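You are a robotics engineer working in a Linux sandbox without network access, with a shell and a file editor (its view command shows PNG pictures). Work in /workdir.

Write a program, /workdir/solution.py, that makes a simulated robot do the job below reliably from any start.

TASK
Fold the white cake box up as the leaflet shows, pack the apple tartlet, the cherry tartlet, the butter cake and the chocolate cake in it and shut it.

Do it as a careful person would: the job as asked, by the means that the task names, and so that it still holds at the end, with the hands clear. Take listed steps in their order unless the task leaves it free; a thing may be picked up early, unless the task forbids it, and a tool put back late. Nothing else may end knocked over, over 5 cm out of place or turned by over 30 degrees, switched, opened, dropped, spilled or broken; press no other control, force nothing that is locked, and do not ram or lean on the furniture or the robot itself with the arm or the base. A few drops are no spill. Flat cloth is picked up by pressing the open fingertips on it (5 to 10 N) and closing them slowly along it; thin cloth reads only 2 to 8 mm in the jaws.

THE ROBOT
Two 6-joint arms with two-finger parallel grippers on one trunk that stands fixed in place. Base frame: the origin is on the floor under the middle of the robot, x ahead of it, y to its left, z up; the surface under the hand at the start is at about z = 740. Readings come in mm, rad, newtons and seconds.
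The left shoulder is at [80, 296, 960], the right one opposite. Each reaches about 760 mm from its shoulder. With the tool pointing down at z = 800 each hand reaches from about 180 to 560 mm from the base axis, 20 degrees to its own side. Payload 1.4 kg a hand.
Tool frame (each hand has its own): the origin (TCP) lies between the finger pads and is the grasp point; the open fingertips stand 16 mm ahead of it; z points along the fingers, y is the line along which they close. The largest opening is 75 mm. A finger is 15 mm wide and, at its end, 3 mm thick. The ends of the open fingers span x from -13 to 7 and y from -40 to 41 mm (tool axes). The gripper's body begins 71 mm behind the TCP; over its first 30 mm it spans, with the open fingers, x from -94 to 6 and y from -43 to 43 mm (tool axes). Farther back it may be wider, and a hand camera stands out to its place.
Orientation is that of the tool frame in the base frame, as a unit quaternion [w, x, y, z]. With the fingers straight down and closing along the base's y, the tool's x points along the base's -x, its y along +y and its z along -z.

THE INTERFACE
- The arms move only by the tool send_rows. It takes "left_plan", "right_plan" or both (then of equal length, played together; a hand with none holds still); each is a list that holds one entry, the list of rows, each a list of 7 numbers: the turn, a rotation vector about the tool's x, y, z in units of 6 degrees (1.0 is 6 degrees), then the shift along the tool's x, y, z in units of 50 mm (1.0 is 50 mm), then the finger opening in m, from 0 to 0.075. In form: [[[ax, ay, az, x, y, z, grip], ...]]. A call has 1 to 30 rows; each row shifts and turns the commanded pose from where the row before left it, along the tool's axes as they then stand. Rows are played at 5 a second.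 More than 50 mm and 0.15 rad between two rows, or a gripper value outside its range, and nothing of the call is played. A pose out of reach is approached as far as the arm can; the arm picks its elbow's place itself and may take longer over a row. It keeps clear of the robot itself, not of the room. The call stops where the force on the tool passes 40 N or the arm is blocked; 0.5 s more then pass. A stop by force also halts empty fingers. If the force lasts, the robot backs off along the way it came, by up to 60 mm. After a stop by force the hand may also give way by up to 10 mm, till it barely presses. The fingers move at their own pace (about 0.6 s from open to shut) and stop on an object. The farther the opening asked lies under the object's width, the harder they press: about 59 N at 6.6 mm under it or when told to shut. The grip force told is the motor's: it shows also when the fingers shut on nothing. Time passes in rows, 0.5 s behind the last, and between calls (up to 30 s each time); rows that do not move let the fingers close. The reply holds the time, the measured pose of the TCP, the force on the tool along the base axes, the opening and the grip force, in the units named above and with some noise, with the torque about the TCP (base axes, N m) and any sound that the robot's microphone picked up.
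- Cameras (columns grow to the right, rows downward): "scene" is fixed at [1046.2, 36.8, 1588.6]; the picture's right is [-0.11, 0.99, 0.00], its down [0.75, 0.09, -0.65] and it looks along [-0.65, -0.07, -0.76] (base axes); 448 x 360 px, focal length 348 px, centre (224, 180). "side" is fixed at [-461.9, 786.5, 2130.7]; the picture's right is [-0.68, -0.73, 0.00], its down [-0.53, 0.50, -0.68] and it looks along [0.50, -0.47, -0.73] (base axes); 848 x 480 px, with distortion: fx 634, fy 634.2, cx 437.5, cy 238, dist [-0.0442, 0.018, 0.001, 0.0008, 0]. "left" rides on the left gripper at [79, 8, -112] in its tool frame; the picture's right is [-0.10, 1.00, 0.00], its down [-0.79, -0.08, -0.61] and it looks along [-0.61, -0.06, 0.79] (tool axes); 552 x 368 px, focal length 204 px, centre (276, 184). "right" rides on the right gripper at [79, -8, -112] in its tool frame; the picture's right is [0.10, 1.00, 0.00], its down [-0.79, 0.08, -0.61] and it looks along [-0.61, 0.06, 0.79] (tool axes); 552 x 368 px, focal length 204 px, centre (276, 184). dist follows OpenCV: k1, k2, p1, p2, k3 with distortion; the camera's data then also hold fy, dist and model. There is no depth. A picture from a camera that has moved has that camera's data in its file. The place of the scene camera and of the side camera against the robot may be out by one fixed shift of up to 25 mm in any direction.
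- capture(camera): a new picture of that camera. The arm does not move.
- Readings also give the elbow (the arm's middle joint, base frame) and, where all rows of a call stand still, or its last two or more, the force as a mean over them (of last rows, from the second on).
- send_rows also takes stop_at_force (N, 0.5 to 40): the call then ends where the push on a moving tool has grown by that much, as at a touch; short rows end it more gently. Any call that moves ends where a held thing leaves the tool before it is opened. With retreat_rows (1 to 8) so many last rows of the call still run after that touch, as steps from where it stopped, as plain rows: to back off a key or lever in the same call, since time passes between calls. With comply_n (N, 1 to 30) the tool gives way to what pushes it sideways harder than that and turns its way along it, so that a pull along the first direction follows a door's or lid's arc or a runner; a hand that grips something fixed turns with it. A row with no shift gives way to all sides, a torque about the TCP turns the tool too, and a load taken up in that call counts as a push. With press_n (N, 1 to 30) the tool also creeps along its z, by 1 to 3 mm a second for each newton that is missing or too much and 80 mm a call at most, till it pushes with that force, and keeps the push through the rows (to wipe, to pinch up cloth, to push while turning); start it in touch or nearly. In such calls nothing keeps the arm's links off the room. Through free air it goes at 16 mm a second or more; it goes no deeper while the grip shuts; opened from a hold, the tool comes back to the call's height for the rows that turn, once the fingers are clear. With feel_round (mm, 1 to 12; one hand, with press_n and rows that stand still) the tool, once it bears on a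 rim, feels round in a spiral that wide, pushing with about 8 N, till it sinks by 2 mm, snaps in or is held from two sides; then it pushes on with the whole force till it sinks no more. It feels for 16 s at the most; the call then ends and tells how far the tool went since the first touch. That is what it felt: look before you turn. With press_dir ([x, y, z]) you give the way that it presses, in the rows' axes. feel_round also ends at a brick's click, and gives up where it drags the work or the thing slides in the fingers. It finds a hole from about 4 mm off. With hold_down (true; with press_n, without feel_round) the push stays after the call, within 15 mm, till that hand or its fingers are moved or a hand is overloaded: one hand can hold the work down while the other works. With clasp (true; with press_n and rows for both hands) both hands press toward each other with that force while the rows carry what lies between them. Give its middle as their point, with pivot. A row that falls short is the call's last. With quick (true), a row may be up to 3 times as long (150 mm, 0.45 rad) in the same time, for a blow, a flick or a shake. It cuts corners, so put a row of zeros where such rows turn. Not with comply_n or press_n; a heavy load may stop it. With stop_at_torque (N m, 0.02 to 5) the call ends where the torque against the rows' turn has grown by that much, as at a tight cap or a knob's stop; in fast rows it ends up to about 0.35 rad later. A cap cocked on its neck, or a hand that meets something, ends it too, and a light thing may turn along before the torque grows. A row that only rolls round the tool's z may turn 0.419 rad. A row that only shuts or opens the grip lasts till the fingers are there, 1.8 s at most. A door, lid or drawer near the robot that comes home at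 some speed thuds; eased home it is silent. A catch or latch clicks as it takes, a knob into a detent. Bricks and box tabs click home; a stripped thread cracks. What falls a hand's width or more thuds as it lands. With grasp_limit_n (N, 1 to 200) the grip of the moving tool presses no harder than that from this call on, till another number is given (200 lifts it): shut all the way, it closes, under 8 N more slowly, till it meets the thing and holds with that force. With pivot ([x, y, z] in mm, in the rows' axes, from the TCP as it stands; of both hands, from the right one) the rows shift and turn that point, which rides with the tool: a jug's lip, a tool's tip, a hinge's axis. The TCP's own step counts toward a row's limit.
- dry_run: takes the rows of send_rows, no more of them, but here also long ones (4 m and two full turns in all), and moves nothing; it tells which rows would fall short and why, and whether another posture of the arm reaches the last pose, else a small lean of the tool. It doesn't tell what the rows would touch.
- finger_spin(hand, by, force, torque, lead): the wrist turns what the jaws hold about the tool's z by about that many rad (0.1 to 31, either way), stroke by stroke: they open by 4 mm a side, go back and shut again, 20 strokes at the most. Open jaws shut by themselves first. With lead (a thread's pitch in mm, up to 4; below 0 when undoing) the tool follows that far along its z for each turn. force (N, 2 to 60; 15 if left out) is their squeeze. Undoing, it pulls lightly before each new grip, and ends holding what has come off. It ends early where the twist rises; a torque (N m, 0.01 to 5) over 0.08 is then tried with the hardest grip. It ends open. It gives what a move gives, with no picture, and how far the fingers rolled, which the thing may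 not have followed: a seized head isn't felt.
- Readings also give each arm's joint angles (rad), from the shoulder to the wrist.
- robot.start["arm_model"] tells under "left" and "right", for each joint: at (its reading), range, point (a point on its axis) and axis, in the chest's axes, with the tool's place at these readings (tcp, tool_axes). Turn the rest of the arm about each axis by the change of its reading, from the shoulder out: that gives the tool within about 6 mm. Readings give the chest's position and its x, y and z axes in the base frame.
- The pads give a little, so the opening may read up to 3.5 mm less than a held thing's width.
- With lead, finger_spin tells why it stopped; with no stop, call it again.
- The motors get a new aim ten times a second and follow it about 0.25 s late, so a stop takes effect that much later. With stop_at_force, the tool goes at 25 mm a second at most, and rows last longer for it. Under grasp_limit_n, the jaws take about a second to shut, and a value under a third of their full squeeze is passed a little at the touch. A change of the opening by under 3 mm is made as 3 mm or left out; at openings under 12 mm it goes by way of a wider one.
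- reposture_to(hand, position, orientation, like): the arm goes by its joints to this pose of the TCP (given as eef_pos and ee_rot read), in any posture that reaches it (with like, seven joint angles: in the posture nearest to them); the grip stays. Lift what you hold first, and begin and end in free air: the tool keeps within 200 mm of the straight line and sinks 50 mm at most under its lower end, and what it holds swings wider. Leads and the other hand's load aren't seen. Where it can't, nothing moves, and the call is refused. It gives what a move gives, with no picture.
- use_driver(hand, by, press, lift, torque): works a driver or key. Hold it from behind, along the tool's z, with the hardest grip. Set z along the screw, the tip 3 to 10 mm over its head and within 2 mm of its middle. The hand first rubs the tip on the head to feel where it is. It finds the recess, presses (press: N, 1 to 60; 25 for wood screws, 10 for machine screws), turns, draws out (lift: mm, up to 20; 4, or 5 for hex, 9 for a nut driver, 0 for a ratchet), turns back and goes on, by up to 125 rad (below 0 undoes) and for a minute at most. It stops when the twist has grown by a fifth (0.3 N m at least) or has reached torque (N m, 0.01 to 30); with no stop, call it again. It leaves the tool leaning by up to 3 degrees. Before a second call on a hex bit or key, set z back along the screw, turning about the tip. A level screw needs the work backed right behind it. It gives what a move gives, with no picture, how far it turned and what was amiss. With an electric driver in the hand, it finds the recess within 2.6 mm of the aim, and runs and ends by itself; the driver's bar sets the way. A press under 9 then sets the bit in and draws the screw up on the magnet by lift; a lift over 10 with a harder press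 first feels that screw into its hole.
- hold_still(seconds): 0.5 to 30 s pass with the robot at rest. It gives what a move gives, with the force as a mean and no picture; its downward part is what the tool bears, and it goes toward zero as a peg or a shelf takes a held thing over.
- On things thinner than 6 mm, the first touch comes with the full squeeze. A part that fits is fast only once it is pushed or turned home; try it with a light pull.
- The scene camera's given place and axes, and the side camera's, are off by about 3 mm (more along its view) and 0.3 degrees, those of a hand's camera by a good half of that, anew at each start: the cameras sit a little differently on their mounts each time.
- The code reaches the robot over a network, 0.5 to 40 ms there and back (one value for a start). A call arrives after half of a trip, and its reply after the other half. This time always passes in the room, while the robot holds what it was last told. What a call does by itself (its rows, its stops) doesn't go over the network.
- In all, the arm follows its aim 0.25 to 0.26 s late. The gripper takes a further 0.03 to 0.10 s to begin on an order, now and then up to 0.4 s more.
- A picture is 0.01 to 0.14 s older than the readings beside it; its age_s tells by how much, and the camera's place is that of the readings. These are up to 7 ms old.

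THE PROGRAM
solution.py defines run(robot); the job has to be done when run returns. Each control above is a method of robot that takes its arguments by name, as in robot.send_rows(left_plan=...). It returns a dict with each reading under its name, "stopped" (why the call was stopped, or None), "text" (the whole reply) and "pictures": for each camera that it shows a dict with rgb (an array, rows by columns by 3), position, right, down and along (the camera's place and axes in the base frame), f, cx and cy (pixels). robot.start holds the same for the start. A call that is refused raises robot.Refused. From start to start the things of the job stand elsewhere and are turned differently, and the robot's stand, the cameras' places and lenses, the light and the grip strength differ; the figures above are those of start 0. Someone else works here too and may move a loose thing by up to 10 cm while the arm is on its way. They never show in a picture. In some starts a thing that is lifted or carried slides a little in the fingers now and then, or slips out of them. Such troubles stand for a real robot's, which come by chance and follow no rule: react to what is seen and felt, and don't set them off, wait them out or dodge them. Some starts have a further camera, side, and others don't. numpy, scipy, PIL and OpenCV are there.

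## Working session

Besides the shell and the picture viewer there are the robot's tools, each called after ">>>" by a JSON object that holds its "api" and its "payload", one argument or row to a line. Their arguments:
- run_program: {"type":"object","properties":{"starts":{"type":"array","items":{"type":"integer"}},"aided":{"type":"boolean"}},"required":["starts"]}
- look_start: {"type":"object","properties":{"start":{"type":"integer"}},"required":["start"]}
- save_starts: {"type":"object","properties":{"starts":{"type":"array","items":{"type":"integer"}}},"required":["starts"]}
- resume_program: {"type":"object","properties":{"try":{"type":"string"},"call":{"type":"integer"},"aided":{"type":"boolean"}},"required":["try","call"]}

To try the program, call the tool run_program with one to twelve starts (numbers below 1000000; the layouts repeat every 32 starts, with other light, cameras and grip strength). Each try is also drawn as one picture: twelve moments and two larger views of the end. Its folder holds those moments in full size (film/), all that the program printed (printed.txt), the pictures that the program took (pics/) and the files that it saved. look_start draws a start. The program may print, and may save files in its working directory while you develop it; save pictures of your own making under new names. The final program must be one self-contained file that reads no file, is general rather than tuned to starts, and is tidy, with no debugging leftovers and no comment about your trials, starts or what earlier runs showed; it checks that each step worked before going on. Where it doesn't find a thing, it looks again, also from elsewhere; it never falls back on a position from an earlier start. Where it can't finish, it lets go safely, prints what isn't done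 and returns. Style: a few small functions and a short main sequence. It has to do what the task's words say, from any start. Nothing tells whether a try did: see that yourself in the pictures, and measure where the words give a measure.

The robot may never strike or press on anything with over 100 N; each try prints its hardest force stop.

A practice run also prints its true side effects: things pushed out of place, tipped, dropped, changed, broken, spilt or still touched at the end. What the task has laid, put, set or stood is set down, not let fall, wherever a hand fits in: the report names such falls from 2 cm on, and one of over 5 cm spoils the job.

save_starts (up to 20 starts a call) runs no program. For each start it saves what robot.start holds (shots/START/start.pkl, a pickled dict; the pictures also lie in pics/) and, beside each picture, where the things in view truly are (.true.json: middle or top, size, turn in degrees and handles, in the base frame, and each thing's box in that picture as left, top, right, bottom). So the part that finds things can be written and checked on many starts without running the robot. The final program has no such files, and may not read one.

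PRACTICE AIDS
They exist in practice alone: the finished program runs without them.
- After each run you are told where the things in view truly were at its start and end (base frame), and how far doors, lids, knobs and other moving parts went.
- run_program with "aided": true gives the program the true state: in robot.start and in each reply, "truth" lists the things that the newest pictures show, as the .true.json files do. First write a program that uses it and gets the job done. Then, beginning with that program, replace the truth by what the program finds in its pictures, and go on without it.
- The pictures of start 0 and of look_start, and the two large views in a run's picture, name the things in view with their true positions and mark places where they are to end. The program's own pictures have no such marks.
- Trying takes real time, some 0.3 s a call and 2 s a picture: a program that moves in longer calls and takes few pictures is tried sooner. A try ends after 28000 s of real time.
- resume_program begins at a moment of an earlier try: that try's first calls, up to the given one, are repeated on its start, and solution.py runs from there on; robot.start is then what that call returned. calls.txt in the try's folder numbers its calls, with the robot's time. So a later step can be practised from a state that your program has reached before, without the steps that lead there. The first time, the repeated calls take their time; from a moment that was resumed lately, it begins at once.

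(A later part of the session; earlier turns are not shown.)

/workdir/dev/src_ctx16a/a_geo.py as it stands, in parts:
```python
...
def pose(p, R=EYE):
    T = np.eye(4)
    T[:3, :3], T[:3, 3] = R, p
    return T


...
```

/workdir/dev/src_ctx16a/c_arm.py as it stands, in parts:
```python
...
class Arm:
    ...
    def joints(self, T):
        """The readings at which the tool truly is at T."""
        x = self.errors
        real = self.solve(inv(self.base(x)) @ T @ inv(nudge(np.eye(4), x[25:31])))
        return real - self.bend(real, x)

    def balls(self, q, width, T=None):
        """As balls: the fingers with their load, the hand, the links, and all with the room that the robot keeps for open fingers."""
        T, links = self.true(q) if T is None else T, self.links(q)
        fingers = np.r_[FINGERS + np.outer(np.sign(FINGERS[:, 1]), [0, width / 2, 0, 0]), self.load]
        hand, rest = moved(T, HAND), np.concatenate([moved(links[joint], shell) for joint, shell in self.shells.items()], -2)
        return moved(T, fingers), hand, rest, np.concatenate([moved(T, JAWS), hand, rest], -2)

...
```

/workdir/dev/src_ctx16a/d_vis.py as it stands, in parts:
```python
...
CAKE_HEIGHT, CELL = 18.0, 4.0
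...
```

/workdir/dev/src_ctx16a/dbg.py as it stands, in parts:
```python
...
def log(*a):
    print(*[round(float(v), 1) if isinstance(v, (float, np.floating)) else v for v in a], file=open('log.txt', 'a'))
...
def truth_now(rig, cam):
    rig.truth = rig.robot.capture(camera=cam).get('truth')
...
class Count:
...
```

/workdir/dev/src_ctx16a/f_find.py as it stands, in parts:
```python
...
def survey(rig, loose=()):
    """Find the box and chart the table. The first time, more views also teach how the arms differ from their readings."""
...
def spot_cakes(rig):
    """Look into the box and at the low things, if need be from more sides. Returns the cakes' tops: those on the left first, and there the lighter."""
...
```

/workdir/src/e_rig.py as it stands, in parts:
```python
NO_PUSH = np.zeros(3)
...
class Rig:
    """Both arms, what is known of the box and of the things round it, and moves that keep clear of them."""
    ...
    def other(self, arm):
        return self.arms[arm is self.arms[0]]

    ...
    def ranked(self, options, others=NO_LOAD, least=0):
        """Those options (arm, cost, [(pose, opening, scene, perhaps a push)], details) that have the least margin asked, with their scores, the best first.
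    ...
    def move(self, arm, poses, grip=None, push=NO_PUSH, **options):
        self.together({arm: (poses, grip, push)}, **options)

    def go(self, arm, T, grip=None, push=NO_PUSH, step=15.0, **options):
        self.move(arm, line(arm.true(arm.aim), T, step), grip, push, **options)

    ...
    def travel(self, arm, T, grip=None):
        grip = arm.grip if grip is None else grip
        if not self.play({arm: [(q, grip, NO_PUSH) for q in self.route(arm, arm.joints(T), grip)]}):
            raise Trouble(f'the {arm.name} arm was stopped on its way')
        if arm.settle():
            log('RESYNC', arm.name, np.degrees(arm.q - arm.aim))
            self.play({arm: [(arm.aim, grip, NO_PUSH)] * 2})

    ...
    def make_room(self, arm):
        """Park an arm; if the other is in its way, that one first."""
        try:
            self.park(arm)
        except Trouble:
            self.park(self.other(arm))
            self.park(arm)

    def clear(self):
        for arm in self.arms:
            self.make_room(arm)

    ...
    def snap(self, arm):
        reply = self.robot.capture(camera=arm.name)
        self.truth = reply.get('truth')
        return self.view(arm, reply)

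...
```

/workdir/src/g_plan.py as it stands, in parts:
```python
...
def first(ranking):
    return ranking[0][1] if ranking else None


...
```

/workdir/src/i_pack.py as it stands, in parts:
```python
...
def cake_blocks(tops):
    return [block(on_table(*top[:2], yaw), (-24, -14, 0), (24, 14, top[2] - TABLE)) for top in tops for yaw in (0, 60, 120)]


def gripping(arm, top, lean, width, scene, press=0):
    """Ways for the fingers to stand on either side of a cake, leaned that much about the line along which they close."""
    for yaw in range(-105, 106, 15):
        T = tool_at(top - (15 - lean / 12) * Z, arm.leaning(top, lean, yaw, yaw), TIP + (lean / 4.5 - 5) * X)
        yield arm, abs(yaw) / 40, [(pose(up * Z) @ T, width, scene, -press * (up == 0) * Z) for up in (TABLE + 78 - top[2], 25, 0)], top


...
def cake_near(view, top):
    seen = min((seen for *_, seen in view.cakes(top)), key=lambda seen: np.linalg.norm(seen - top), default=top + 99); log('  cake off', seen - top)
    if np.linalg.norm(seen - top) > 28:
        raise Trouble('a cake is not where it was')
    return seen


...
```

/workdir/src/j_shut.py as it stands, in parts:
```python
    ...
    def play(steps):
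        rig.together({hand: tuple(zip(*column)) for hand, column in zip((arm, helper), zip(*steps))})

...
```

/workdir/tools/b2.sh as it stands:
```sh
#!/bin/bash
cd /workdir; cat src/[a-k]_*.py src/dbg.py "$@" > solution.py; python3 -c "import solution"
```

```bash
cd /workdir; cat tools/feed.py; python3 tools/feed.py 066 | cut -c1-200; tools/V 066_start1323 741 924 400 | grep -v "^ more" | tail -22 | sed -E 's/fro=.*(lid=[0-9.]+).*/\1/' | cut -c1-200
```

```text
"""feed.py run_dir... : the poke's lever and the true angles at each part of feed_in"""
import sys, glob, re
sys.path.insert(0, '/workdir')
from solution import *
for d in sorted(g for n in sys.argv[1:] for g in glob.glob(f'/workdir/runs/{n}*')):
    out = []
    for l in open(d + '/log.txt'):
        a = dict((n, float(v)) for n, v in re.findall(r'(\w+)=(-?[\d.]+)', l))
        t = {'back': a.get('bac', 90), 'lid': a.get('lid', 0), 'flap': a.get('fla', 0)}
        b = re.search(r'\| \[([^\]]*)\]', l); b = b and np.array([float(v) for v in b[1].split()])
        if ' touch ' in l: b0 = b; out.append('\n  T'); n = 0
        if ' flap [' in l:
            p = dict((n, float(v)) for n, v in re.findall(r'(\w+):(-?[\d.]+)', l)); p = {'back': p['bac'], 'lid': p['lid'], 'flap': p['fla']}
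            off = np.array([float(v) for v in re.search(r'off \[([^\]]*)\]', l)[1].split()])
            P = apply(panel_poses(np.eye(4), p)['flap'], [0, 259 + POKE, -SKIN]) + off
            P[1] -= (turn(Z, -b0[3]) @ np.r_[b[:2] - b0[:2], 0])[1]
            q = apply(inv(panel_poses(np.eye(4), t)['flap']), P); n += 1
            if n in (1, 4) or n > 5: out.append(f"{q[1]-259:.0f} b{t['back']:.0f} l{t['lid']:.0f} f{t['flap']:.0f}|")
        if re.search(r' (out|shut) off', l): out.append(f"{l.split()[1].upper()} b{t['back']:.0f} l{t['lid']:.0f} f{t['flap']:.0f}")
    if out: print(d.split('/')[-1], *out)
066_start1153 
  T 30 b90 l56 f62| 29 b90 l58 f80| 28 b90 l59 f96| 24 b90 l61 f105| 26 b90 l62 f113| 29 b90 l66 f121| 31 b90 l69 f121| 26 b90 l75 f119| 19 b87 l83 f113| OUT b87 l85 f91 SHUT b87 l94 f85
066_start1190 
  T 29 b90 l56 f63| 28 b90 l59 f83| 23 b88 l64 f97| 25 b87 l66 f104| 29 b87 l65 f114| 28 b87 l70 f118| 27 b88 l73 f117| 23 b87 l80 f113| 20 b86 l82 f110| OUT b86 l83 f92 SHUT b88 l94 f85
066_start1224 
  T 26 b90 l59 f65| 26 b89 l62 f85| 30 b88 l63 f101| 29 b88 l63 f108| 31 b88 l63 f113| 31 b88 l66 f114| 31 b88 l70 f112| 22 b86 l80 f107| 19 b86 l83 f102| OUT b87 l85 f91 SHUT b87 l94 f84
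066_start1257 
  T 24 b90 l60 f63| 24 b90 l62 f79| 23 b89 l64 f98| 20 b87 l68 f100| 17 b85 l72 f99| 18 b85 l75 f101| 21 b86 l77 f101| 18 b86 l82 f97| 12 b87 l86 f91| OUT b87 l86 f91 SHUT b87 l94 f84
066_start1290 
  T 28 b90 l56 f63| 29 b90 l58 f81| 29 b90 l58 f98| 29 b90 l60 f106| 32 b90 l60 f113| 35 b90 l63 f116| 36 b90 l66 f115| 33 b90 l71 f112| 29 b90 l76 f110| 25 b89 l78 f111| OUT b86 l83 f92 SHUT b87 l94 
066_start1323 
  T 25 b90 l56 f62| 26 b90 l59 f78| 26 b88 l62 f92| 29 b88 l63 f100| 28 b88 l63 f107| 30 b88 l65 f112| 30 b88 l72 f112| 31 b88 l76 f110| 31 b88 l77 f110| 28 b88 l77 f110| 29 b88 l78 f111| 29 b88 l78 f
  T 31 b85 l66 f68| 31 b84 l68 f88| 30 b83 l67 f101| 30 b83 l67 f104| 35 b83 l66 f106| 38 b84 l68 f110| 36 b85 l72 f110| 34 b85 l76 f107| 34 b86 l78 f107| 31 b86 l78 f107| 30 b86 l79 f112| 29 b86 l80 
  T 28 b87 l67 f70| 27 b84 l70 f88| 24 b84 l69 f99| 22 b84 l69 f102| 25 b84 l69 f104| 31 b84 l71 f107| 36 b84 l72 f107| 34 b85 l76 f107| 30 b86 l79 f107| 29 b86 l79 f111| 27 b86 l80 f116| 28 b86 l80 f
  T 41 b74 l59 f78| 54 b76 l59 f80| 56 b77 l60 f87| 56 b78 l60 f90| 59 b80 l61 f94| 60 b81 l62 f96| 61 b82 l63 f99| 62 b84 l68 f99| 62 b84 l69 f99| 59 b84 l69 f100| 59 b84 l69 f100| 59 b84 l69 f100| 6
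  T 29 b85 l65 f64| 29 b84 l68 f80| 28 b84 l68 f94| 27 b84 l68 f104| 27 b83 l67 f112| 28 b84 l68 f116| 31 b84 l72 f120| 31 b85 l77 f118| 31 b86 l80 f118| 26 b86 l80 f119| OUT b86 l80 f92
066_start1356 
  T 26 b90 l57 f65| 25 b90 l60 f82| 25 b88 l63 f97| 24 b88 l65 f103| 25 b88 l65 f112| 24 b86 l72 f114| 24 b86 l76 f113| 25 b86 l80 f111| 25 b86 l81 f110| OUT b86 l81 f92 SHUT b87 l94 f85
066_start1389 
  T 25 b90 l63 f60| 25 b89 l65 f75| 24 b86 l67 f89| 22 b85 l68 f98| 21 b85 l69 f105| 27 b84 l71 f106| 30 b85 l74 f112| 30 b86 l78 f114| 29 b86 l81 f116| 28 b86 l81 f117| 28 b86 l81 f119| OUT b86 l81 f
066_start1447 
  T 29 b90 l58 f63| 29 b90 l60 f84| 30 b90 l60 f96| 31 b89 l60 f107| 34 b89 l60 f109| 31 b89 l66 f111| 31 b89 l70 f110| 28 b89 l76 f106| 24 b87 l81 f104| OUT b86 l82 f92 SHUT b87 l94 f85
066_start1493 
  T 29 b90 l54 f62| 29 b90 l58 f86| 29 b90 l58 f102| 32 b90 l58 f108| 31 b90 l61 f116| 34 b90 l63 f119| 34 b90 l67 f119| 32 b90 l72 f116| 27 b89 l78 f117| OUT b86 l82 f92 SHUT b88 l93 f86
066_start1522 
  T 26 b90 l58 f60| 26 b90 l60 f78| 28 b89 l62 f94| 23 b88 l65 f97| 23 b88 l65 f105| 18 b85 l75 f104| 20 b86 l78 f102| 23 b86 l80 f102| 22 b86 l82 f104| OUT b86 l84 f92 SHUT b87 l94 f84
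 884 flap [0 -1.7 0.3] [0 -0 -0.] bac:86.0 fla:104.0 lid:71.7 off [-3.1 3.7 0.1] [0 0.6 0.4] F [-0.1 -2.3 1.2] w 0.0 38.6 | [468 -12 741 0 0.] bac=84.4 fla=106.7 lid=71.3
 886 flap [0 -2.2 0.3] [0 -0.1 -0.2] bac:86.0 fla:104.0 lid:75.4 off [-1.7 4.2 2.1] [0.1 0.2 0.4] F [-0.6 -1.5 1 ] w 0.0 38.7 | [468 -12 741 0 0.] bac=84.5 fla=106.9 lid=71.9
 888 flap [0 -2.7 0.1] [0 -0.2 -0.7] bac:86.0 fla:104.0 lid:79.2 off [-2.9 3.5 1.2] [0.1 0.5 0.5] F [0.2 -1.6 0.6] w 0.0 38.2 | [468 -11 741 0 0.] bac=85.3 fla=106.7 lid=76.4
 890 flap [0 -3.1 -0.1] [0 -0.3 -0.9] bac:86.0 fla:104.0 lid:83.0 off [-2.6 3.1 6.2] [0.6 0.3 0.3] F [0.3 -1.9 3.8] w 0.0 38.0 | [468 -11 741 0 0.] bac=85.8 fla=107.3 lid=79.2
 look891 105 135 183 [-3.9 4.8 -0.6 0.1 0.2 -0.2] lbe:93~1/89 fro:84~1/89 fla:96~4/107 lid:77~1/79 
 893 flap [0 -2.4 -0.8] [0 -0.3 -1 ] bac:86.0 fla:104.0 lid:83.0 off [-2.5 2.9 6.9] [1 0.6 0.1] F [-1.8 -2.7 1 ] w 0.0 37.4 | [469 -9 741 0 0.] bac=85.8 fla=111.4 lid=79.4
 look894 110 127 173 [-1.4 3 -1 0 0 0.5] lbe:93~1/89 fro:84~1/89 fla:105~8/111 lid:77~1/79 
 896 flap [0 -1.7 -1.5] [0 -0.3 -1.2] bac:86.0 fla:104.0 lid:83.0 off [-2.2 3.8 5.9] [0.6 0.4 0 ] F [-1.3 -2.3 2.1] w 0.0 38.3 | [469 -7 741 0 0.] bac=85.9 fla=115.7 lid=79.9
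 look897 108 124 184 [-1.5 2 -1.2 0.1 0.2 -0.1] lbe:93~1/89 fro:84~1/89 fla:105~8/116 lid:78~1/80 
 899 flap [0 -1 -2.2] [0 -0.4 -1.3] bac:86.0 fla:104.0 lid:83.0 off [-2.7 4.1 4.8] [0.6 0.4 0.2] F [-2.5 -3.6 2.5] w 0.0 37.7 | [469 -7 741 0 0.] bac=85.9 fla=118.7 lid=80.1
 look900 106 120 178 [-0.3 1.1 -1.5 0.1 0.1 0.2] lbe:93~1/89 fro:84~1/89 fla:104~8/119 lid:78~1/80 
 902 flap [0 -0.3 -2.9] [0 -0.4 -1.3] bac:86.0 fla:104.0 lid:83.0 off [-2.6 6.2 3.9] [0.5 0.5 0.2] F [-1.5 -3.5 1.9] w 0.0 37.9 | [469 -7 741 0 0.] bac=86.0 fla=123.2 lid=80.4
 look903 100 122 189 [-0.4 0.3 -1.8 0.1 0.1 0.1] lbe:93~1/89 fro:84~1/89 fla:104~8/123 lid:78~1/80 
 905 out off [-1 16 9.] [2.6 0.1 0.6] F [2.7 2.7 0.9] w 0.0 37.9 | [469 -13 741 0 0.] bac=85.6 fla=108.6 lid=78.1
 look906 121 136 209 [3.8 -11.6 -3 0.1 0.1 0.1] lbe:93~1/89 fro:85~1/89 bac:90~1/86 fla:76~1/109 lid:74~1/78 
TROUBLE the flap does not go in
 look913 99 132 384 [2.5 4.3 4.4 0 -0.7 0.7] lbe:93~1/89 fro:84~1/89 rw:107~1/94 lw:103~1/91 bac:52~3/0 fla:69~2/72 lid:48~3/48 
 look915 101 109 211 [1.5 -1.5 -1.6 0.1 0.1 0 ] fro:84~1/89 bac:52~3/0 fla:69~2/72 lid:48~3/0 
 look920 259 271 361 [-2.5 -0.6 -1.9 -0 -0.1 0.1] lbe:93~1/89 rw:106~1/94 lw:103~1/91 bac:54~1/51 fla:72~3/72 lid:45~1/48 
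 look922 79 82 201 [-1.4 -1 -1.1 0.1 -0.1 -0 ] lbe:93~1/89 rw:106~1/94 lw:103~1/91 fla:72~3/72 
survey [457.3 -20.8 1.6] [470 -21 741 2 0.] low 2 tall 3
STEP shut lid 1817.9
```

```bash
cd /workdir; tools/V 066_start1323 924 1058 400 | grep -v "^ more\| flap \[" | sed -E 's/fro=.*(lid=[0-9.]+).*/\1/' | cut -c1-170
```

```text
plan shut the lid ('left', 0.0) ('right', 5.0)
 look927 108 118 209 [2.6 -1 0.6 -0.1 0.3 0.2] rw:106~1/94 fla:72~3/72 
 929 holding off [1.3 -1.9 -2.9] [-0.8 0 -0.1] F [-0.7 -0.7 10.1] w 0.0 36.2 | [470 -21 741 2 0.] bac=51.3 fro=89.6 inn=90.0 lbe=89.4 lfe=89.6 ls=91.2 rbe=89.4 rfe=89.6 r
 937 over off [2.3 4.5 28.3] [-3.9 1.4 1 ] F [-2.4 8.2 10.9] w 74.9 0.1 | [471 -23 741 1 0.] bac=67.3 lid=59.9
 939 cupped off [3.1 -1.2 26.4] [-3.9 1 0.6] F [-0.6 6.1 10 ] w 61.2 1.0 | [471 -24 741 1 0.] bac=71.1 fla=71.7 lid=59.0
 look943 165 178 217 [3.1 -0.9 1.6 -0.2 0 -0.6] rbe:93~2/106 lbe:93~1/106 rw:106~1/92 lw:103~1/87 bac:85~1/74 fla:76~2/72 lid:47~1/58 
 look945 175 177 222 [-0.4 1.3 1.4 -0.1 -0 -0.2] rbe:93~2/106 lbe:93~1/106 rw:106~1/92 lw:103~1/87 bac:87~1/75 fla:73~2/72 lid:46~1/58 
 947 touch 5.2 off [2.1 -1.6 4.2] [0.4 -0.4 -0.1] F [-0.5 -0.7 1.7] w 0.0 35.9 | [471 -29 741 0 0.] bac=75.4 fla=71.7 lbe=104.7 ls=90.3 lw=87.0 lid=58.4 rbe=106.0 rs=90.8
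 look972 80 93 164 [-1.3 0.2 -2.2 0.2 0.1 0 ] lbe:93~1/89 fro:78~1/89 fla:81~4/99 lid:67~1/69 
 look975 80 94 167 [-0.4 0.8 -2 0.2 0.2 -0 ] lbe:93~1/89 fro:78~1/89 fla:82~3/100 lid:67~1/69 
 look978 76 97 168 [-0.2 1 -2 0.2 0.1 0.1] lbe:93~1/89 fro:78~1/89 fla:83~3/100 lid:67~1/69 
 look981 81 96 167 [-0.7 1.1 -2 0.2 0.1 0 ] lbe:93~1/89 fro:78~1/89 fla:82~3/100 lid:67~1/69 
 look984 81 94 167 [-0.4 1.4 -1.8 0.2 0.2 -0 ] lbe:93~1/89 fro:78~1/90 fla:83~3/100 lid:68~1/69 
 986 out off [-0.5 6.5 7.5] [2.1 0.5 0 ] F [1.8 1.9 0.7] w 0.0 35.9 | [472 -45 741 1 0.] bac=82.7 fla=73.0 lid=64.9
 look987 141 155 191 [7.6 -21.3 -5.3 0.1 0.1 0.4] lbe:93~1/89 fro:78~1/89 bac:88~1/83 fla:67~1/73 lid:60~1/65 
 look990 256 265 289 [1.1 -1.7 0.1 -0 -0.1 0.1] lbe:93~1/89 rw:106~1/91 lw:103~1/89 bac:91~1/85 fla:55~2/64 lid:59~1/65 
 look992 249 257 281 [0.5 -0.6 0.4 -0 -0.1 0 ] lbe:93~1/89 rw:106~1/91 lw:103~1/89 bac:91~1/85 fla:56~2/64 lid:59~1/65 
 994 touch -0.9 off [1.8 -1.4 2.6] [0 -0.2 -0.1] F [1.1 -1 0.5] w 0.0 36.7 | [472 -48 741 2 0.] bac=85.3 fla=64.0 lid=64.8
 look1019 99 118 186 [-0.9 2.6 -0.8 0 0.2 0.1] lbe:93~1/89 fro:82~1/89 fla:105~8/118 lid:78~1/80 
 look1022 109 135 191 [-0.8 1.4 -1 0.1 0 0.2] lbe:93~1/89 fro:81~1/89 fla:72~6/119 lid:80~1/80 
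 1024 out off [1.3 4.4 8.7] [2 0.2 -0.2] F [0.9 -0.3 -0.1] w 0.0 35.8 | [472 -53 741 2 0.] bac=85.8 fla=91.6 lid=79.6
 look1025 68 83 131 [3.9 -11 -3.3 0.1 0.1 0.1] lbe:93~1/89 fro:81~1/89 fla:51~4/92 lid:78~1/80 BELIED
TROUBLE the lid is not to be seen
 look1033 279 287 372 [10.8 3.8 4.5 0 -1.5 1.4] fro:79~1/89 rw:106~1/91 lw:102~1/89 bac:96~1/0 fla:77~1/89 lid:69~1/79 
 look1035 180 279 377 none
 look1039 244 248 348 [3.9 -3.8 -8.4 0.1 -0.4 0.1] rw:106~1/91 lw:102~1/89 bac:87~1/86 fla:77~4/89 lid:78~1/79 
 look1042 170 177 179 [-0.7 -0.4 -0.7 0.1 -0.1 0 ] fro:79~1/89 fla:77~4/89 
survey [461.1 -57.9 3.9] [474 -55 741 4 0.] low 2 tall 3
STEP shut lid 1947.6
TROUBLE no way to shut the lid
 look1047 208 241 330 [-5.3 -1.9 -2.3 -0.1 -0.1 0 ] fro:79~1/89 rw:106~1/91 lw:102~1/89 bac:93~1/0 fla:85~4/89 lid:72~1/79 
 look1049 167 234 276 [6.4 -0.1 1 0.1 -0.3 -0.2] fro:79~1/89 lw:102~1/89 fla:86~3/89 lid:74~1/79 
 look1054 245 248 340 [-1.9 -0.9 -1.6 0 0.3 -0.2] rw:106~1/91 lw:102~1/89 bac:86~1/86 fla:87~8/89 lid:78~1/79 
 look1056 170 172 177 [-0.4 -0.3 -0.4 0 -0.2 0.1] fro:80~1/89 fla:87~8/89 
survey [459.8 -57.1 3.7] [474 -55 741 4 0.] low 2 tall 3
STEP shut lid 2013.3
```

```bash
cd /workdir; diff <(sed -n '/^def take/,/^def carry/p' dev/src_ctx16a/i_pack.py) <(sed -n '/^def take/,/^def carry/p' src/i_pack.py); cat tools/grips.py; python3 tools/grips.py 058 059 066 | cut -c1-260
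```

```text
14,15c14,19
<     rig.move(arm, [T] * 4, 42, grasp_limit_n=4); peek(rig, 'gripped', arm)
<     if rig.reply[arm.name + '_grip_force'] < 1.3 or arm.width > 58:
---
>     # The jaws close in steps too small to dent a cake; each needs a run-up.
>     for width in (44.5, 43, 41.5):
>         rig.move(arm, [T] * 5, [width + 5.5] + [width] * 4, grasp_limit_n=6); peek(rig, 'gripped', arm)
>         if (force := rig.reply[arm.name + '_grip_force']) > 2.6:
>             break
>     if force < 1.3 or arm.width > 58:
import sys, glob, re
for d in sorted(g for n in sys.argv[1:] for g in glob.glob(f'/workdir/runs/{n}_*')):
    out = []
    for l in open(d + '/log.txt'):
        if l.startswith('plan pack') and 'lean' in l: out.append('|' + l.split()[2][0] + l.split()[-1][:-2])
        if m := re.search(r' (gripped|lifted|set) off.* w ([\d.]+) ([\d.]+) oF', l):
            if out and (m[1] != 'set' or float(m[2]) < 47 and float(m[2]) > 38 and len(out) and 'lifted' in last): out.append(f'{m[2]}/{m[3]}' if m[1] != 'lifted' else '')
            last = m[1]
        if l.startswith('STOP') and out and last != 'set': out.append('S')
        if l.startswith('STEP shut'): break
    if out: print(d.split('/')[-1].replace('start', ''), ' '.join(filter(None, out)))
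058_453 |l20 44.9/3.9 44.9/3.8 |l0 45.4/4.1 45.4/4.6 |r28 43.7/4.0 43.7/4.0 |l42 |r35 |r35 |r42 43.5/3.6 43.5/3.6
058_527 |l0 46.4/2.9 46.4/2.8 |l20 45.4/3.7 45.4/4.3 |r10 44.0/4.5 44.0/4.9 |r10 45.1/3.0 45.1/3.5 |r35 42.9/5.4 42.9/5.4
058_562 |l0 46.4/3.0 46.3/2.8 |l10 45.3/3.5 45.3/3.4 |r10 44.0/4.3 44.0/4.0 |r28 42.8/5.4 42.9/5.5
058_596 |l0 42.9/6.6 42.6/5.3 |l10 44.9/3.0 44.9/3.1 |r10 44.7/3.8 44.7/4.0 |r28 44.1/4.3 44.1/3.9
058_629 |l28 46.4/2.6 46.4/2.7 |l0 45.1/3.3 45.1/3.2 |r20 42.1/6.5 42.2/6.8 |r10 44.8/2.7 44.8/3.5
058_696 |l0 44.2/3.6 44.2/3.4 |l20 44.9/3.5 44.9/3.7 |r20 44.6/3.7 44.6/3.7 |r28 44.2/4.4 44.2/4.3
058_729 |l0 45.2/3.9 45.2/3.8 |l20 45.2/3.8 45.2/4.0 |r10 44.9/3.2 44.9/3.0 |r10 43.7/3.3 43.7/3.1
058_764 |l0 44.5/5.0 44.5/4.8 |l20 46.2/2.5 46.2/2.9 |r20 44.5/3.7 44.5/3.6 |r20 44.9/3.4 44.9/3.1
058_799 |l0 44.8/4.0 44.8/3.3 |l10 44.9/3.4 44.9/3.5 |r20 44.8/2.9 44.8/3.6 |r20 43.8/4.0 43.7/3.6
059_1021 |l20 44.0/3.4 44.0/4.0 |l0 44.8/3.7 44.8/2.9 |r28 44.8/3.1 44.8/3.5 |r28 44.0/4.4 44.0/4.2
059_1054 |l0 45.6/4.3 45.4/2.9 |l20 45.2/3.2 45.2/3.3 |r10 44.2/4.5 44.2/4.2 |r10 45.0/3.9 45.2/3.4
059_1092 |l0 45.3/3.7 45.3/3.4 |l10 45.3/3.4 45.3/4.0 |r28 44.4/2.4 S |r10 43.5/2.8 43.5/2.8 |r20 43.5/2.6 43.5/3.3
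059_1127 |l0 45.1/4.9 45.1/4.6 |l10 45.1/4.6 45.1/4.7 |r20 44.4/2.8 44.4/3.1 |r10 42.5/14.4 S |r20 S 42.2/2.7 42.2/1.8
059_416 |l0 44.8/3.2 45.0/3.0 |l10 45.1/3.3 45.1/3.2 |r20 43.5/4.1 43.7/4.6 |r20 44.5/3.4 44.5/3.0
059_494 |l0 45.0/3.9 45.0/3.6 |l20 45.4/4.8 45.3/3.9 |r10 44.5/2.9 44.5/2.8 |r10 43.4/3.6 43.4/3.7
059_663 |l0 45.3/4.3 45.3/4.3 |l20 45.3/3.7 45.3/4.3 |r20 44.4/4.0 44.4/3.7 |r20 44.9/3.2 44.9/3.9
059_885 |l28 45.5/3.3 45.5/3.2 |l10 46.4/2.6 46.4/2.7 |r20 44.9/2.7 44.9/3.8 |r28 44.0/4.5 44.0/3.7
059_901 |l0 45.2/4.8 45.2/4.8 |l10 45.4/4.2 45.4/5.1 |r20 42.6/5.0 42.6/5.7 |r20 43.6/4.1 43.6/3.8
059_943 |l0 45.6/4.5 45.6/4.3 |l20 45.1/4.8 45.1/3.9 |r20 44.9/3.5 44.9/3.6 |r10 44.2/4.2 44.2/5.3
059_987 |l0 45.1/4.4 45.1/4.1 |r20 |r20 |l20 45.4/4.6 45.4/4.0 |r20 45.1/2.6 45.1/2.5 |r28 45.0/2.9 45.0/2.6
066_1153 |l0 45.2/1.7 43.4/2.2 S 41.0/3.9 41.0/3.8 |l10 45.0/2.7 45.2/3.0 |r20 44.6/2.1 44.3/4.5 44.3/4.3 |r42 44.8/3.5 44.8/3.9
066_1190 |l0 45.2/3.4 45.2/4.2 |l0 43.3/5.5 43.3/5.6 |r20 42.9/5.5 42.9/4.7 |r20 43.3/5.1 43.3/5.2
066_1224 |l0 44.8/4.4 44.8/3.9 |l0 44.8/5.2 44.8/5.3 |r28 44.3/2.0 43.5/2.1 S 41.3/3.8 41.3/4.3 |r10 44.8/0.0 43.2/2.4 S 39.4/6.3 41.0/0.0 |r20 42.7/1.9 S 43.5/0.3 S 41.6/2.4 41.6/2.3
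066_1257 |l0 45.2/4.4 45.2/4.0 |l10 45.2/4.4 45.2/4.1 |r10 44.8/3.6 44.8/3.6 |r10 44.1/5.0 44.1/4.8
066_1290 |l0 43.7/5.7 43.5/5.3 |l10 44.5/4.7 S |l35 44.5/5.0 S |l20 S 43.5/5.6 43.5/5.4 |r28 44.3/4.5 44.3/4.2 |r35 44.3/2.1 S 43.3/13.5 S |r20 S 44.5/1.9 S 43.5/2.5 S 41.6/17.0 41.2/0.0 |r10 44.9/0.1 42.0/1.3 S 41.6/1.7 41.6/1.9
066_1323 |l0 45.2/4.5 45.6/4.1 |l10 45.6/4.5 45.6/4.5 |r10 44.8/2.7 44.8/2.7 |r10 44.1/3.6 44.1/3.1
066_1356 |l20 45.2/4.5 45.2/3.8 |l0 44.9/3.7 44.9/3.1 |r10 44.5/1.9 S 42.5/0.1 S 41.7/3.0 41.7/2.9 |r20 44.1/5.0 44.1/4.6
066_1389 |l20 44.6/5.4 44.6/5.4 |l10 44.3/0.1 S 42.8/5.3 42.8/4.7 |r10 43.2/4.1 43.2/4.5 |r28 44.6/0.8 43.2/1.9 S 39.2/6.0 41.8/3.0
066_1447 |l0 44.5/4.6 44.5/4.8 |l20 44.2/5.1 44.2/4.4 |r10 43.7/4.3 43.7/3.9 |r20 44.2/3.4 44.2/4.0
066_1493 |l28 44.6/4.7 44.6/4.9 |l0 44.6/2.8 44.6/2.3 |r10 44.5/2.1 S 42.5/3.2 42.5/3.3 |r20 43.9/3.8 43.9/3.6
066_1522 |l0 45.3/3.9 45.3/3.7 |l10 45.4/3.7 45.4/4.6 |l20 45.0/3.6 45.0/3.6 |r28 44.5/1.5 S 41.6/4.4 41.6/4.0
```

```bash
cd /workdir; grep -n -B8 -A6 "w 42.5 14.4" runs/059_start1127/log.txt | tools/F 170; N=$(grep "w 42.5 14.4" runs/059_start1127/log.txt | awk '{print $1}'); grep -E "^ *($((N-3))|$((N-2))|$((N-1))|$N|$((N+1)))\b" runs/059_start1127/calls.txt | cut -c1-250; echo; grep "gripped" runs/059_start1127/log.txt | awk '{print $1}' | while read n; do grep -E "^ *($((n-2))|$((n-1)))\b" runs/059_start1127/calls.txt | cut -c1-200; done
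```

```text
297- 535 set off [1.4 -4.7 -1.9] [-0.6 0.2 -0.6] F [0.5 -0.4 0.5] w 44.4 3.1 | [391 -29 741 -50 0.] bac=39.6 fro=89.4 inn=91.3 lbe=89.1 lfe=89.6 ls=89.2 rbe=88.4 rfe=89.6
298- 537 left off [1 -5.1 -3.1] [-0.6 0.3 -0.5] F [0.3 0.2 -0.5] w 60.3 0.0 | [392 -29 741 -50 0.] bac=39.6 fro=89.4 inn=91.3 lbe=89.1 lid=10.6 rbe=88.4 rfe=89.6 rs=90.7 
299- cakes [('appl', array([-34., 31., 12.]), 0), ('cher', array([34., -23., 12.]), 0), ('butt', array([33., 33., 12.]), 0), ('choc', array([201., -200., 17.]), 0)]
300-plan pack right [373 -309 766.] [-35 -28 21.] lean 10.0
301- cake off [-4.5 0 0 ]
302- cake off [4.5 0 0 ]
303- felt top -3.4
304- 543 round off [1.6 -3 1.4] [0.3 -0.3 -1.2] F [-0.1 0.2 0.2] w 75.1 0.1 | [392 -29 741 -50 0.] fro=89.4 inn=91.3 lfe=89.6 lw=93.1 rbe=88.4 rfe=89.6 rs=90.7 top=87.8
305: 545 gripped off [1.5 -3.2 -0.8] [0.1 -0.2 -1.2] F [0.6 1.3 -0.2] w 42.5 14.4 | [392 -29 741 -50 0.] fro=89.4 inn=91.3 lfe=89.6 lw=93.1 rbe=88.4 rfe=89.6 rs=90.7 top=
306-STOP stopped in row 1 (right hand): the held thing left the tool; the commanded pose is now the measured one
307-TROUBLE an arm was stopped
308- look550 183 259 362 [-1.8 1 2.1 0 0.2 -0.3] lw:103~1/93 
309- look552 196 202 202 [1.5 -0.8 -1.1 0.1 0.1 0.1] lw:103~1/93 
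310-RESYNC left [-0.8 1 -1.1 0.9 -0.5 -0.5]
311- look558 184 203 362 [-1.2 -0.7 -0.9 -0.1 -0.1 0.1] lw:103~1/93 fla:68~1/60 
542 1177.5 s send_rows
543 1177.6 s capture
544 1181.2 s send_rows
545 1181.2 s capture
546 1181.9 s send_rows

489 1086.9 s capture
490 1090.0 s send_rows
506 1112.8 s capture
507 1115.9 s send_rows
526 1151.9 s capture
527 1155.2 s send_rows
543 1177.6 s capture
544 1181.2 s send_rows
586 1281.5 s send_rows
587 1282.8 s send_rows
```

```bash
cd /workdir; cp -r src dev/src_ctx17a; cat dev/main.py dev/r.py; cat tools/ed.py
cat > dev/grip.py <<'EOF'
def run(robot):
    rig = Rig(Count(robot))
    survey(rig)
    tops = spot_cakes(rig)
    methods = [('A', 4, 42, 4), ('B', 12, 42, 4), ('C', 12, 0, 4), ('D', 12, 42, 3)]
    shift = int(abs(rig.place[0] + rig.place[1])) % 4
    rng = np.random.default_rng(1)
    for k, top in enumerate(tops):
        name, rows, aim, limit = methods[(k + shift) % 4]
        boards, rig.low = rig.low, cake_blocks([t for j, t in enumerate(tops) if j != k])
        scene = rig.scene(['floor'])
        option = first(rig.ranked(o for arm in rig.arms for lean in (0, 10, 20, 28) for o in [(a, c + lean / 5, *r) for a, c, *r in gripping(arm, top, lean, 75, scene, 10)]))
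        if not option:
            log('NO WAY', k); rig.low = boards; continue
        arm, _, ((above, *_), _, (T, *_)), top = option
        rig.make_room(rig.other(arm))
        rig.travel(arm, above, 75)
        rig.go(arm, pose(32 * Z) @ T, step=10)
        view = rig.snap(arm)
        seen, presses = cake_near(view, top), np.r_[np.zeros(9), 2, 4, 6, 7, 7]
        rig.move(arm, [pose(seen - top + up * Z) @ T for up in (32, 32, 32, 26, 20, 14, 9, 5, 1, -2, -3, -3, -3, -3)], push=np.outer(presses, -Z))
        fingers = arm.balls(arm.q, arm.width)[0]
        seen = cake_near(view, np.r_[seen[:2], np.min(fingers[:, 2] - fingers[:, 3]) + CAKE_HEIGHT])
        T0 = pose(seen - top + Z) @ T
        out = []
        for n in range(45):
            T = T0 @ pose([rng.uniform(-2, 2), rng.uniform(-3, 3), 0])
            rig.play({arm: [(arm.joints(pose(up * Z) @ T), 75, NO_PUSH) for up in (0, 2, 4, 2, 0, 0)]}, grasp_limit_n=200)
            t0 = rig.reply['t']
            rig.play({arm: [(arm.joints(T), aim, NO_PUSH)] * rows}, grasp_limit_n=limit)
            a = f"{arm.width}/{rig.reply[arm.name + '_grip_force']}/{rig.reply['t'] - t0:.1f}"
            rig.play({arm: [(arm.joints(pose(up * Z) @ T), aim, NO_PUSH) for up in (2, 4, 2, 0)]})
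            out.append(a + f">{arm.width}/{rig.reply[arm.name + '_grip_force']}")
        truth_now(rig, arm.name)
        log('GRIPS', name, k, arm.name, round(np.degrees(np.arccos(-T[2, 2]))), *out)
        log('TRUTH', [t for t in rig.truth if t['name'].endswith(('tartlet', 'cake'))])
        rig.play({arm: [(arm.joints(pose(up * Z) @ T), 75, NO_PUSH) for up in (0, 0, 0, 10, 20, 30, 45, 60)]}, grasp_limit_n=200)
        rig.low = boards
    rig.clear()
EOF
tools/b2.sh dev/grip.py
```

```text
def run(robot):
    work(Rig(Count(robot)), STEPS)
def run(robot):
    def misfit(f):
        d = pickle.load(open('/workdir/runs/' + f + '.pkl', 'rb'))
        return sum(np.linalg.norm(a['read'][:3, 3] - robot.start[a['name'] + '_eef_pos']) for a in d['arms'])
    f = min(RESUMES, key=misfit); only = RESUMES[f]; log('RESUMED', f, misfit(f))
    rig = load(robot, f)
    if isinstance(only, list):
        for action, part in only:
            log('STEP', action, part); globals()[action](rig, part); save(rig, action)
    else:
        work(rig, STEPS[slice(*only)] if isinstance(only, tuple) else STEPS[only:])
import re
def sub(f, a, b):
    f = '/workdir/src/' + f + '.py'
    s = open(f).read(); assert s.count(a) == 1, (f, s.count(a), a); open(f, 'w').write(s.replace(a, b))
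def func(f, name, new, indent=''):
    """Replace a function (or a method, with indent) by new text."""
    f = '/workdir/src/' + f + '.py'
    s = open(f).read()
    m = re.search(rf'^{indent}def {name}\(.*?\n(?=^{indent}def |^\S|\Z)', s, re.S | re.M)
    tail = m[0][len(m[0].rstrip('\n')):]
    open(f, 'w').write(s[:m.start()] + (new.strip('\n') + tail if new else '') + s[m.end():])
```

>>> {"api": "run_program", "payload": {
  "starts": [1224,1290,1356,1153],
  "aided": true
}}

```text
start 1224: the program ran to its end; ended at 1557 s after 631 calls; force stops 0; side effects: chocolate cake broken; picture: runs/067_start1224/film.png
truly, at the start (base frame, mm): white cake box middle [335.0, -4.0, 741.0], turned -86.0 degrees; apple tartlet middle [340.0, 368.0, 757.0], turned 116.0 degrees; white cake box inside top [337.0, -4.0, 743.0], turned -86.0 degrees; cherry tartlet middle [262.0, 331.0, 757.0], turned 156.0 degrees; butter cake middle [554.0, -258.0, 757.0], turned 179.0 degrees; chocolate cake middle [469.0, -272.0, 757.0], turned -141.0 degrees; white cake box left side middle [327.0, 106.0, 741.0], turned to 0.0 degrees (shut 90.0, open 0.0); white cake box left front ear middle [228.0, 98.0, 741.0], turned to -0.0 degrees (shut 90.0, open 0.0); white cake box left back ear middle [424.0, 113.0, 741.0], turned to 0.0 degrees (shut 90.0, open 0.0); white cake box front wall middle [238.0, -11.0, 741.0], turned to -0.0 degrees (shut 90.0, open 0.0); white cake box wall top middle [211.0, -13.0, 741.0], turned to -0.0 degrees (shut 90.0, open 0.0); white cake box back wall middle [433.0, 3.0, 741.0], turned to -0.0 degrees (shut 90.0, open 0.0); white cake box inner wall middle [185.0, -15.0, 741.0], turned to 0.0 degrees (shut 90.0, open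 0.0); white cake box left lid wing middle [521.0, 110.0, 741.0], turned to 0.0 degrees (shut 90.0, open 0.0); tartlet board middle [301.0, 349.0, 744.0], turned 116.0 degrees; white cake box right side middle [343.0, -114.0, 741.0], turned to 0.0 degrees (shut 90.0, open 0.0)
truly, at the end (base frame, mm): white cake box middle [335.0, -4.0, 741.0], turned -86.0 degrees; apple tartlet middle [342.0, 368.0, 757.0], turned 115.0 degrees; white cake box inside top [337.0, -4.0, 743.0], turned -86.0 degrees; cherry tartlet middle [273.0, 370.0, 757.0], turned 152.0 degrees; butter cake middle [567.0, -256.0, 757.0], turned 173.0 degrees; chocolate cake middle [445.0, -275.0, 757.0], turned -143.0 degrees; tartlet board middle [301.0, 349.0, 744.0], turned 116.0 degrees; white cake box right front ear middle [244.0, -121.0, 741.0], turned to -0.0 degrees (shut 90.0, open 0.0); cake board middle [512.0, -265.0, 744.0], turned 99.0 degrees; white cake box right side middle [343.0, -114.0, 741.0], turned to 0.0 degrees (shut 90.0, open 0.0); white cake box left side middle [327.0, 106.0, 741.0], turned to 0.0 degrees (shut 90.0, open 0.0); white cake box left front ear middle [228.0, 98.0, 741.0], turned to -0.0 degrees (shut 90.0, open 0.0); white cake box left back ear middle [424.0, 113.0, 741.0], turned to 0.0 degrees (shut 90.0, open 0.0); white cake box right back ear middle [440.0, -106.0, 741.0], turned to 0.0 degrees (shut 90.0, open 0.0); white cake box left lid wing middle [521.0, 110.0, 741.0], turned to 0.0 degrees (shut 90.0, open 0.0); white cake box front wall middle [238.0, -11.0, 741.0], turned to -0.0 degrees (shut 90.0, open 0.0)
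truly, parts that move: white cake box left side turns from 90 (shut) to 0 (open) degrees: 0 at the start, 0 to 0 on the way, 0 at the end; white cake box left front ear turns from 90 (shut) to 0 (open) degrees: -0 at the start, -0 to -0 on the way, -0 at the end; white cake box left back ear turns from 90 (shut) to 0 (open) degrees: 0 at the start, 0 to 0 on the way, 0 at the end; white cake box front wall turns from 90 (shut) to 0 (open) degrees: -0 at the start, -0 to -0 on the way, -0 at the end; white cake box wall top turns from 90 (shut) to 0 (open) degrees: -0 at the start, -0 to -0 on the way, -0 at the end; white cake box back wall turns from 90 (shut) to 0 (open) degrees: -0 at the start, -0 to -0 on the way, -0 at the end; white cake box inner wall turns from 90 (shut) to 0 (open) degrees: 0 at the start, 0 to 0 on the way, 0 at the end; white cake box left lid wing turns from 90 (shut) to 0 (open) degrees: 0 at the start, 0 to 0 on the way, 0 at the end

start 1290: the program ran to its end; ended at 1442 s after 603 calls; force stops 0; side effects: none; picture: runs/067_start1290/film.png
truly, at the start (base frame, mm): white cake box middle [391.0, 61.0, 741.0], turned -112.0 degrees; apple tartlet middle [317.0, 340.0, 757.0], turned -79.0 degrees; white cake box inside top [392.0, 60.0, 743.0], turned -112.0 degrees; cherry tartlet middle [401.0, 357.0, 757.0], turned -39.0 degrees; butter cake middle [327.0, -239.0, 757.0], turned -57.0 degrees; chocolate cake middle [385.0, -303.0, 757.0], turned -17.0 degrees; white cake box right side middle [349.0, -41.0, 741.0], turned to 0.0 degrees (shut 90.0, open 0.0); white cake box right front ear middle [257.0, -3.0, 741.0], turned to -0.0 degrees (shut 90.0, open 0.0); white cake box right back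 ear middle [439.0, -78.0, 741.0], turned to 0.0 degrees (shut 90.0, open 0.0); white cake box left front ear middle [340.0, 201.0, 741.0], turned to -0.0 degrees (shut 90.0, open 0.0); white cake box wall top middle [276.0, 108.0, 741.0], turned to -0.0 degrees (shut 90.0, open 0.0); white cake box inner wall middle [251.0, 118.0, 741.0], turned to 0.0 degrees (shut 90.0, open 0.0); white cake box front wall middle [300.0, 98.0, 741.0], turned to -0.0 degrees (shut 90.0, open 0.0); cake board middle [356.0, -271.0, 744.0], turned -137.0 degrees; white cake box back wall middle [481.0, 24.0, 741.0], turned to -0.0 degrees (shut 90.0, open 0.0); white cake box right lid wing middle [532.0, -105.0, 741.0], turned to 0.0 degrees (shut 90.0, open 0.0)
truly, at the end (base frame, mm): white cake box middle [391.0, 61.0, 741.0], turned -112.0 degrees; apple tartlet middle [329.0, 346.0, 757.0], turned -80.0 degrees; white cake box inside top [392.0, 60.0, 743.0], turned -112.0 degrees; cherry tartlet middle [385.0, 357.0, 757.0], turned -48.0 degrees; butter cake middle [337.0, -246.0, 758.0], turned -70.0 degrees; chocolate cake middle [311.0, -314.0, 754.0], turned 111.0 degrees; tartlet board middle [359.0, 348.0, 744.0], turned -79.0 degrees; cake board middle [356.0, -268.0, 744.0], turned -139.0 degrees; white cake box left front ear middle [340.0, 201.0, 741.0], turned to -0.0 degrees (shut 90.0, open 0.0); white cake box inner wall middle [251.0, 118.0, 741.0], turned to 0.0 degrees (shut 90.0, open 0.0); white cake box left side middle [433.0, 163.0, 741.0], turned to 0.0 degrees (shut 90.0, open 0.0); white cake box wall top middle [276.0, 108.0, 741.0], turned to -0.0 degrees (shut 90.0, open 0.0); white cake box front wall middle [300.0, 98.0, 741.0], turned to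 -0.0 degrees (shut 90.0, open 0.0); white cake box right back ear middle [439.0, -78.0, 741.0], turned to 0.0 degrees (shut 90.0, open 0.0); white cake box right side middle [349.0, -41.0, 741.0], turned to 0.0 degrees (shut 90.0, open 0.0); leaflet middle [697.0, -362.0, 873.0], turned -100.0 degrees
truly, parts that move: white cake box right side turns from 90 (shut) to 0 (open) degrees: 0 at the start, 0 to 0 on the way, 0 at the end; white cake box right front ear turns from 90 (shut) to 0 (open) degrees: -0 at the start, -0 to -0 on the way, -0 at the end; white cake box right back ear turns from 90 (shut) to 0 (open) degrees: 0 at the start, 0 to 0 on the way, 0 at the end; white cake box left front ear turns from 90 (shut) to 0 (open) degrees: -0 at the start, -0 to -0 on the way, -0 at the end; white cake box wall top turns from 90 (shut) to 0 (open) degrees: -0 at the start, -0 to -0 on the way, -0 at the end; white cake box inner wall turns from 90 (shut) to 0 (open) degrees: 0 at the start, 0 to 0 on the way, 0 at the end; white cake box front wall turns from 90 (shut) to 0 (open) degrees: -0 at the start, -0 to -0 on the way, -0 at the end; white cake box back wall turns from 90 (shut) to 0 (open) degrees: -0 at the start, -0 to -0 on the way, -0 at the end

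start 1356: the program ran to its end; ended at 1486 s after 617 calls; force stops 0; side effects: apple tartlet broken; cherry tartlet broken; picture: runs/067_start1356/film.png
truly, at the start (base frame, mm): white cake box middle [447.0, -102.0, 741.0], turned -57.0 degrees; apple tartlet middle [442.0, 166.0, 757.0], turned 64.0 degrees; white cake box inside top [449.0, -101.0, 743.0], turned -57.0 degrees; cherry tartlet middle [365.0, 204.0, 757.0], turned 104.0 degrees; butter cake middle [332.0, -412.0, 757.0], turned -16.0 degrees; chocolate cake middle [418.0, -421.0, 757.0], turned 24.0 degrees; white cake box right front ear middle [423.0, -248.0, 741.0], turned to -0.0 degrees (shut 90.0, open 0.0); white cake box inner wall middle [321.0, -184.0, 741.0], turned to 0.0 degrees (shut 90.0, open 0.0); white cake box left front ear middle [304.0, -64.0, 741.0], turned to -0.0 degrees (shut 90.0, open 0.0); cake board middle [375.0, -416.0, 744.0], turned -96.0 degrees; white cake box left side middle [387.0, -9.0, 741.0], turned to 0.0 degrees (shut 90.0, open 0.0); white cake box wall top middle [343.0, -169.0, 741.0], turned to -0.0 degrees (shut 90.0, open 0.0); white cake box front wall middle [365.0, -155.0, 741.0], turned to -0.0 degrees (shut 90.0, open 0.0); tartlet board middle [403.0, 185.0, 744.0], turned 64.0 degrees; white cake box left back ear middle [469.0, 44.0, 741.0], turned to 0.0 degrees (shut 90.0, open 0.0); white cake box right side middle [507.0, -194.0, 741.0], turned to 0.0 degrees (shut 90.0, open 0.0)
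truly, at the end (base frame, mm): white cake box middle [447.0, -102.0, 741.0], turned -57.0 degrees; apple tartlet middle [429.0, 166.0, 757.0], turned 59.0 degrees; white cake box inside top [449.0, -101.0, 743.0], turned -57.0 degrees; cherry tartlet middle [353.0, 200.0, 757.0], turned 105.0 degrees; butter cake middle [332.0, -410.0, 757.0], turned -11.0 degrees; chocolate cake middle [403.0, -417.0, 757.0], turned 25.0 degrees; cake board middle [374.0, -419.0, 744.0], turned -97.0 degrees; white cake box right front ear middle [423.0, -248.0, 741.0], turned to -0.0 degrees (shut 90.0, open 0.0); white cake box inner wall middle [321.0, -184.0, 741.0], turned to 0.0 degrees (shut 90.0, open 0.0); white cake box wall top middle [343.0, -169.0, 741.0], turned to -0.0 degrees (shut 90.0, open 0.0); tartlet board middle [401.0, 171.0, 744.0], turned 57.0 degrees; white cake box front wall middle [365.0, -155.0, 741.0], turned to -0.0 degrees (shut 90.0, open 0.0); white cake box right side middle [507.0, -194.0, 741.0], turned to 0.0 degrees (shut 90.0, open 0.0); white cake box left front ear middle [304.0, -64.0, 741.0], turned to -0.0 degrees (shut 90.0, open 0.0)
truly, parts that move: white cake box right front ear turns from 90 (shut) to 0 (open) degrees: -0 at the start, -0 to -0 on the way, -0 at the end; white cake box inner wall turns from 90 (shut) to 0 (open) degrees: 0 at the start, 0 to 0 on the way, 0 at the end; white cake box left front ear turns from 90 (shut) to 0 (open) degrees: -0 at the start, -0 to -0 on the way, -0 at the end; white cake box left side turns from 90 (shut) to 0 (open) degrees: 0 at the start, 0 to 0 on the way, 0 at the end; white cake box wall top turns from 90 (shut) to 0 (open) degrees: -0 at the start, -0 to -0 on the way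, -0 at the end; white cake box front wall turns from 90 (shut) to 0 (open) degrees: -0 at the start, -0 to -0 on the way, -0 at the end; white cake box left back ear turns from 90 (shut) to 0 (open) degrees: 0 at the start, 0 to 0 on the way, 0 at the end; white cake box right side turns from 90 (shut) to 0 (open) degrees: 0 at the start, 0 to 0 on the way, 0 at the end

start 1153: the program ran to its end; ended at 1495 s after 613 calls; force stops 0; side effects: apple tartlet broken; picture: runs/067_start1153/film.png
truly, at the start (base frame, mm): white cake box middle [429.0, -17.0, 741.0], turned -68.0 degrees; apple tartlet middle [360.0, 259.0, 757.0], turned 4.0 degrees; white cake box inside top [431.0, -17.0, 743.0], turned -68.0 degrees; cherry tartlet middle [354.0, 345.0, 757.0], turned 44.0 degrees; butter cake middle [531.0, -291.0, 757.0], turned -100.0 degrees; chocolate cake middle [531.0, -377.0, 757.0], turned -60.0 degrees; white cake box right front ear middle [377.0, -157.0, 741.0], turned to -0.0 degrees (shut 90.0, open 0.0); white cake box wall top middle [313.0, -64.0, 741.0], turned to -0.0 degrees (shut 90.0, open 0.0); white cake box inner wall middle [289.0, -73.0, 741.0], turned to 0.0 degrees (shut 90.0, open 0.0); white cake box front wall middle [338.0, -54.0, 741.0], turned to -0.0 degrees (shut 90.0, open 0.0); white cake box right side middle [470.0, -120.0, 741.0], turned to 0.0 degrees (shut 90.0, open 0.0); white cake box left front ear middle [295.0, 48.0, 741.0], turned to -0.0 degrees (shut 90.0, open 0.0); white cake box left side middle [388.0, 85.0, 741.0], turned to 0.0 degrees (shut 90.0, open 0.0); white cake box right back ear middle [560.0, -84.0, 741.0], turned to 0.0 degrees (shut 90.0, open 0.0); tartlet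 board middle [357.0, 302.0, 744.0], turned 4.0 degrees; cake board middle [531.0, -334.0, 744.0], turned -180.0 degrees
truly, at the end (base frame, mm): white cake box middle [429.0, -17.0, 741.0], turned -68.0 degrees; apple tartlet middle [354.0, 263.0, 757.0], turned -4.0 degrees; white cake box inside top [431.0, -17.0, 743.0], turned -68.0 degrees; cherry tartlet middle [347.0, 342.0, 757.0], turned 43.0 degrees; butter cake middle [550.0, -281.0, 757.0], turned -103.0 degrees; chocolate cake middle [522.0, -380.0, 757.0], turned -58.0 degrees; tartlet board middle [356.0, 302.0, 744.0], turned 4.0 degrees; white cake box right front ear middle [377.0, -157.0, 741.0], turned to -0.0 degrees (shut 90.0, open 0.0); cake board middle [543.0, -341.0, 744.0], turned -176.0 degrees; white cake box inner wall middle [289.0, -73.0, 741.0], turned to 0.0 degrees (shut 90.0, open 0.0); white cake box wall top middle [313.0, -64.0, 741.0], turned to -0.0 degrees (shut 90.0, open 0.0); white cake box right side middle [470.0, -120.0, 741.0], turned to 0.0 degrees (shut 90.0, open 0.0); white cake box front wall middle [338.0, -54.0, 741.0], turned to -0.0 degrees (shut 90.0, open 0.0); white cake box left side middle [388.0, 85.0, 741.0], turned to 0.0 degrees (shut 90.0, open 0.0); white cake box left back ear middle [478.0, 121.0, 741.0], turned to 0.0 degrees (shut 90.0, open 0.0); white cake box left front ear middle [295.0, 48.0, 741.0], turned to -0.0 degrees (shut 90.0, open 0.0)
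truly, parts that move: white cake box right front ear turns from 90 (shut) to 0 (open) degrees: -0 at the start, -0 to -0 on the way, -0 at the end; white cake box wall top turns from 90 (shut) to 0 (open) degrees: -0 at the start, -0 to -0 on the way, -0 at the end; white cake box inner wall turns from 90 (shut) to 0 (open) degrees: 0 at the start, 0 to 0 on the way, 0 at the end; white cake box front wall turns from 90 (shut) to 0 (open) degrees: -0 at the start, -0 to -0 on the way, -0 at the end; white cake box right side turns from 90 (shut) to 0 (open) degrees: 0 at the start, 0 to 0 on the way, 0 at the end; white cake box left front ear turns from 90 (shut) to 0 (open) degrees: -0 at the start, -0 to -0 on the way, -0 at the end; white cake box left side turns from 90 (shut) to 0 (open) degrees: 0 at the start, 0 to 0 on the way, 0 at the end; white cake box right back ear turns from 90 (shut) to 0 (open) degrees: 0 at the start, 0 to 0 on the way, 0 at the end
```

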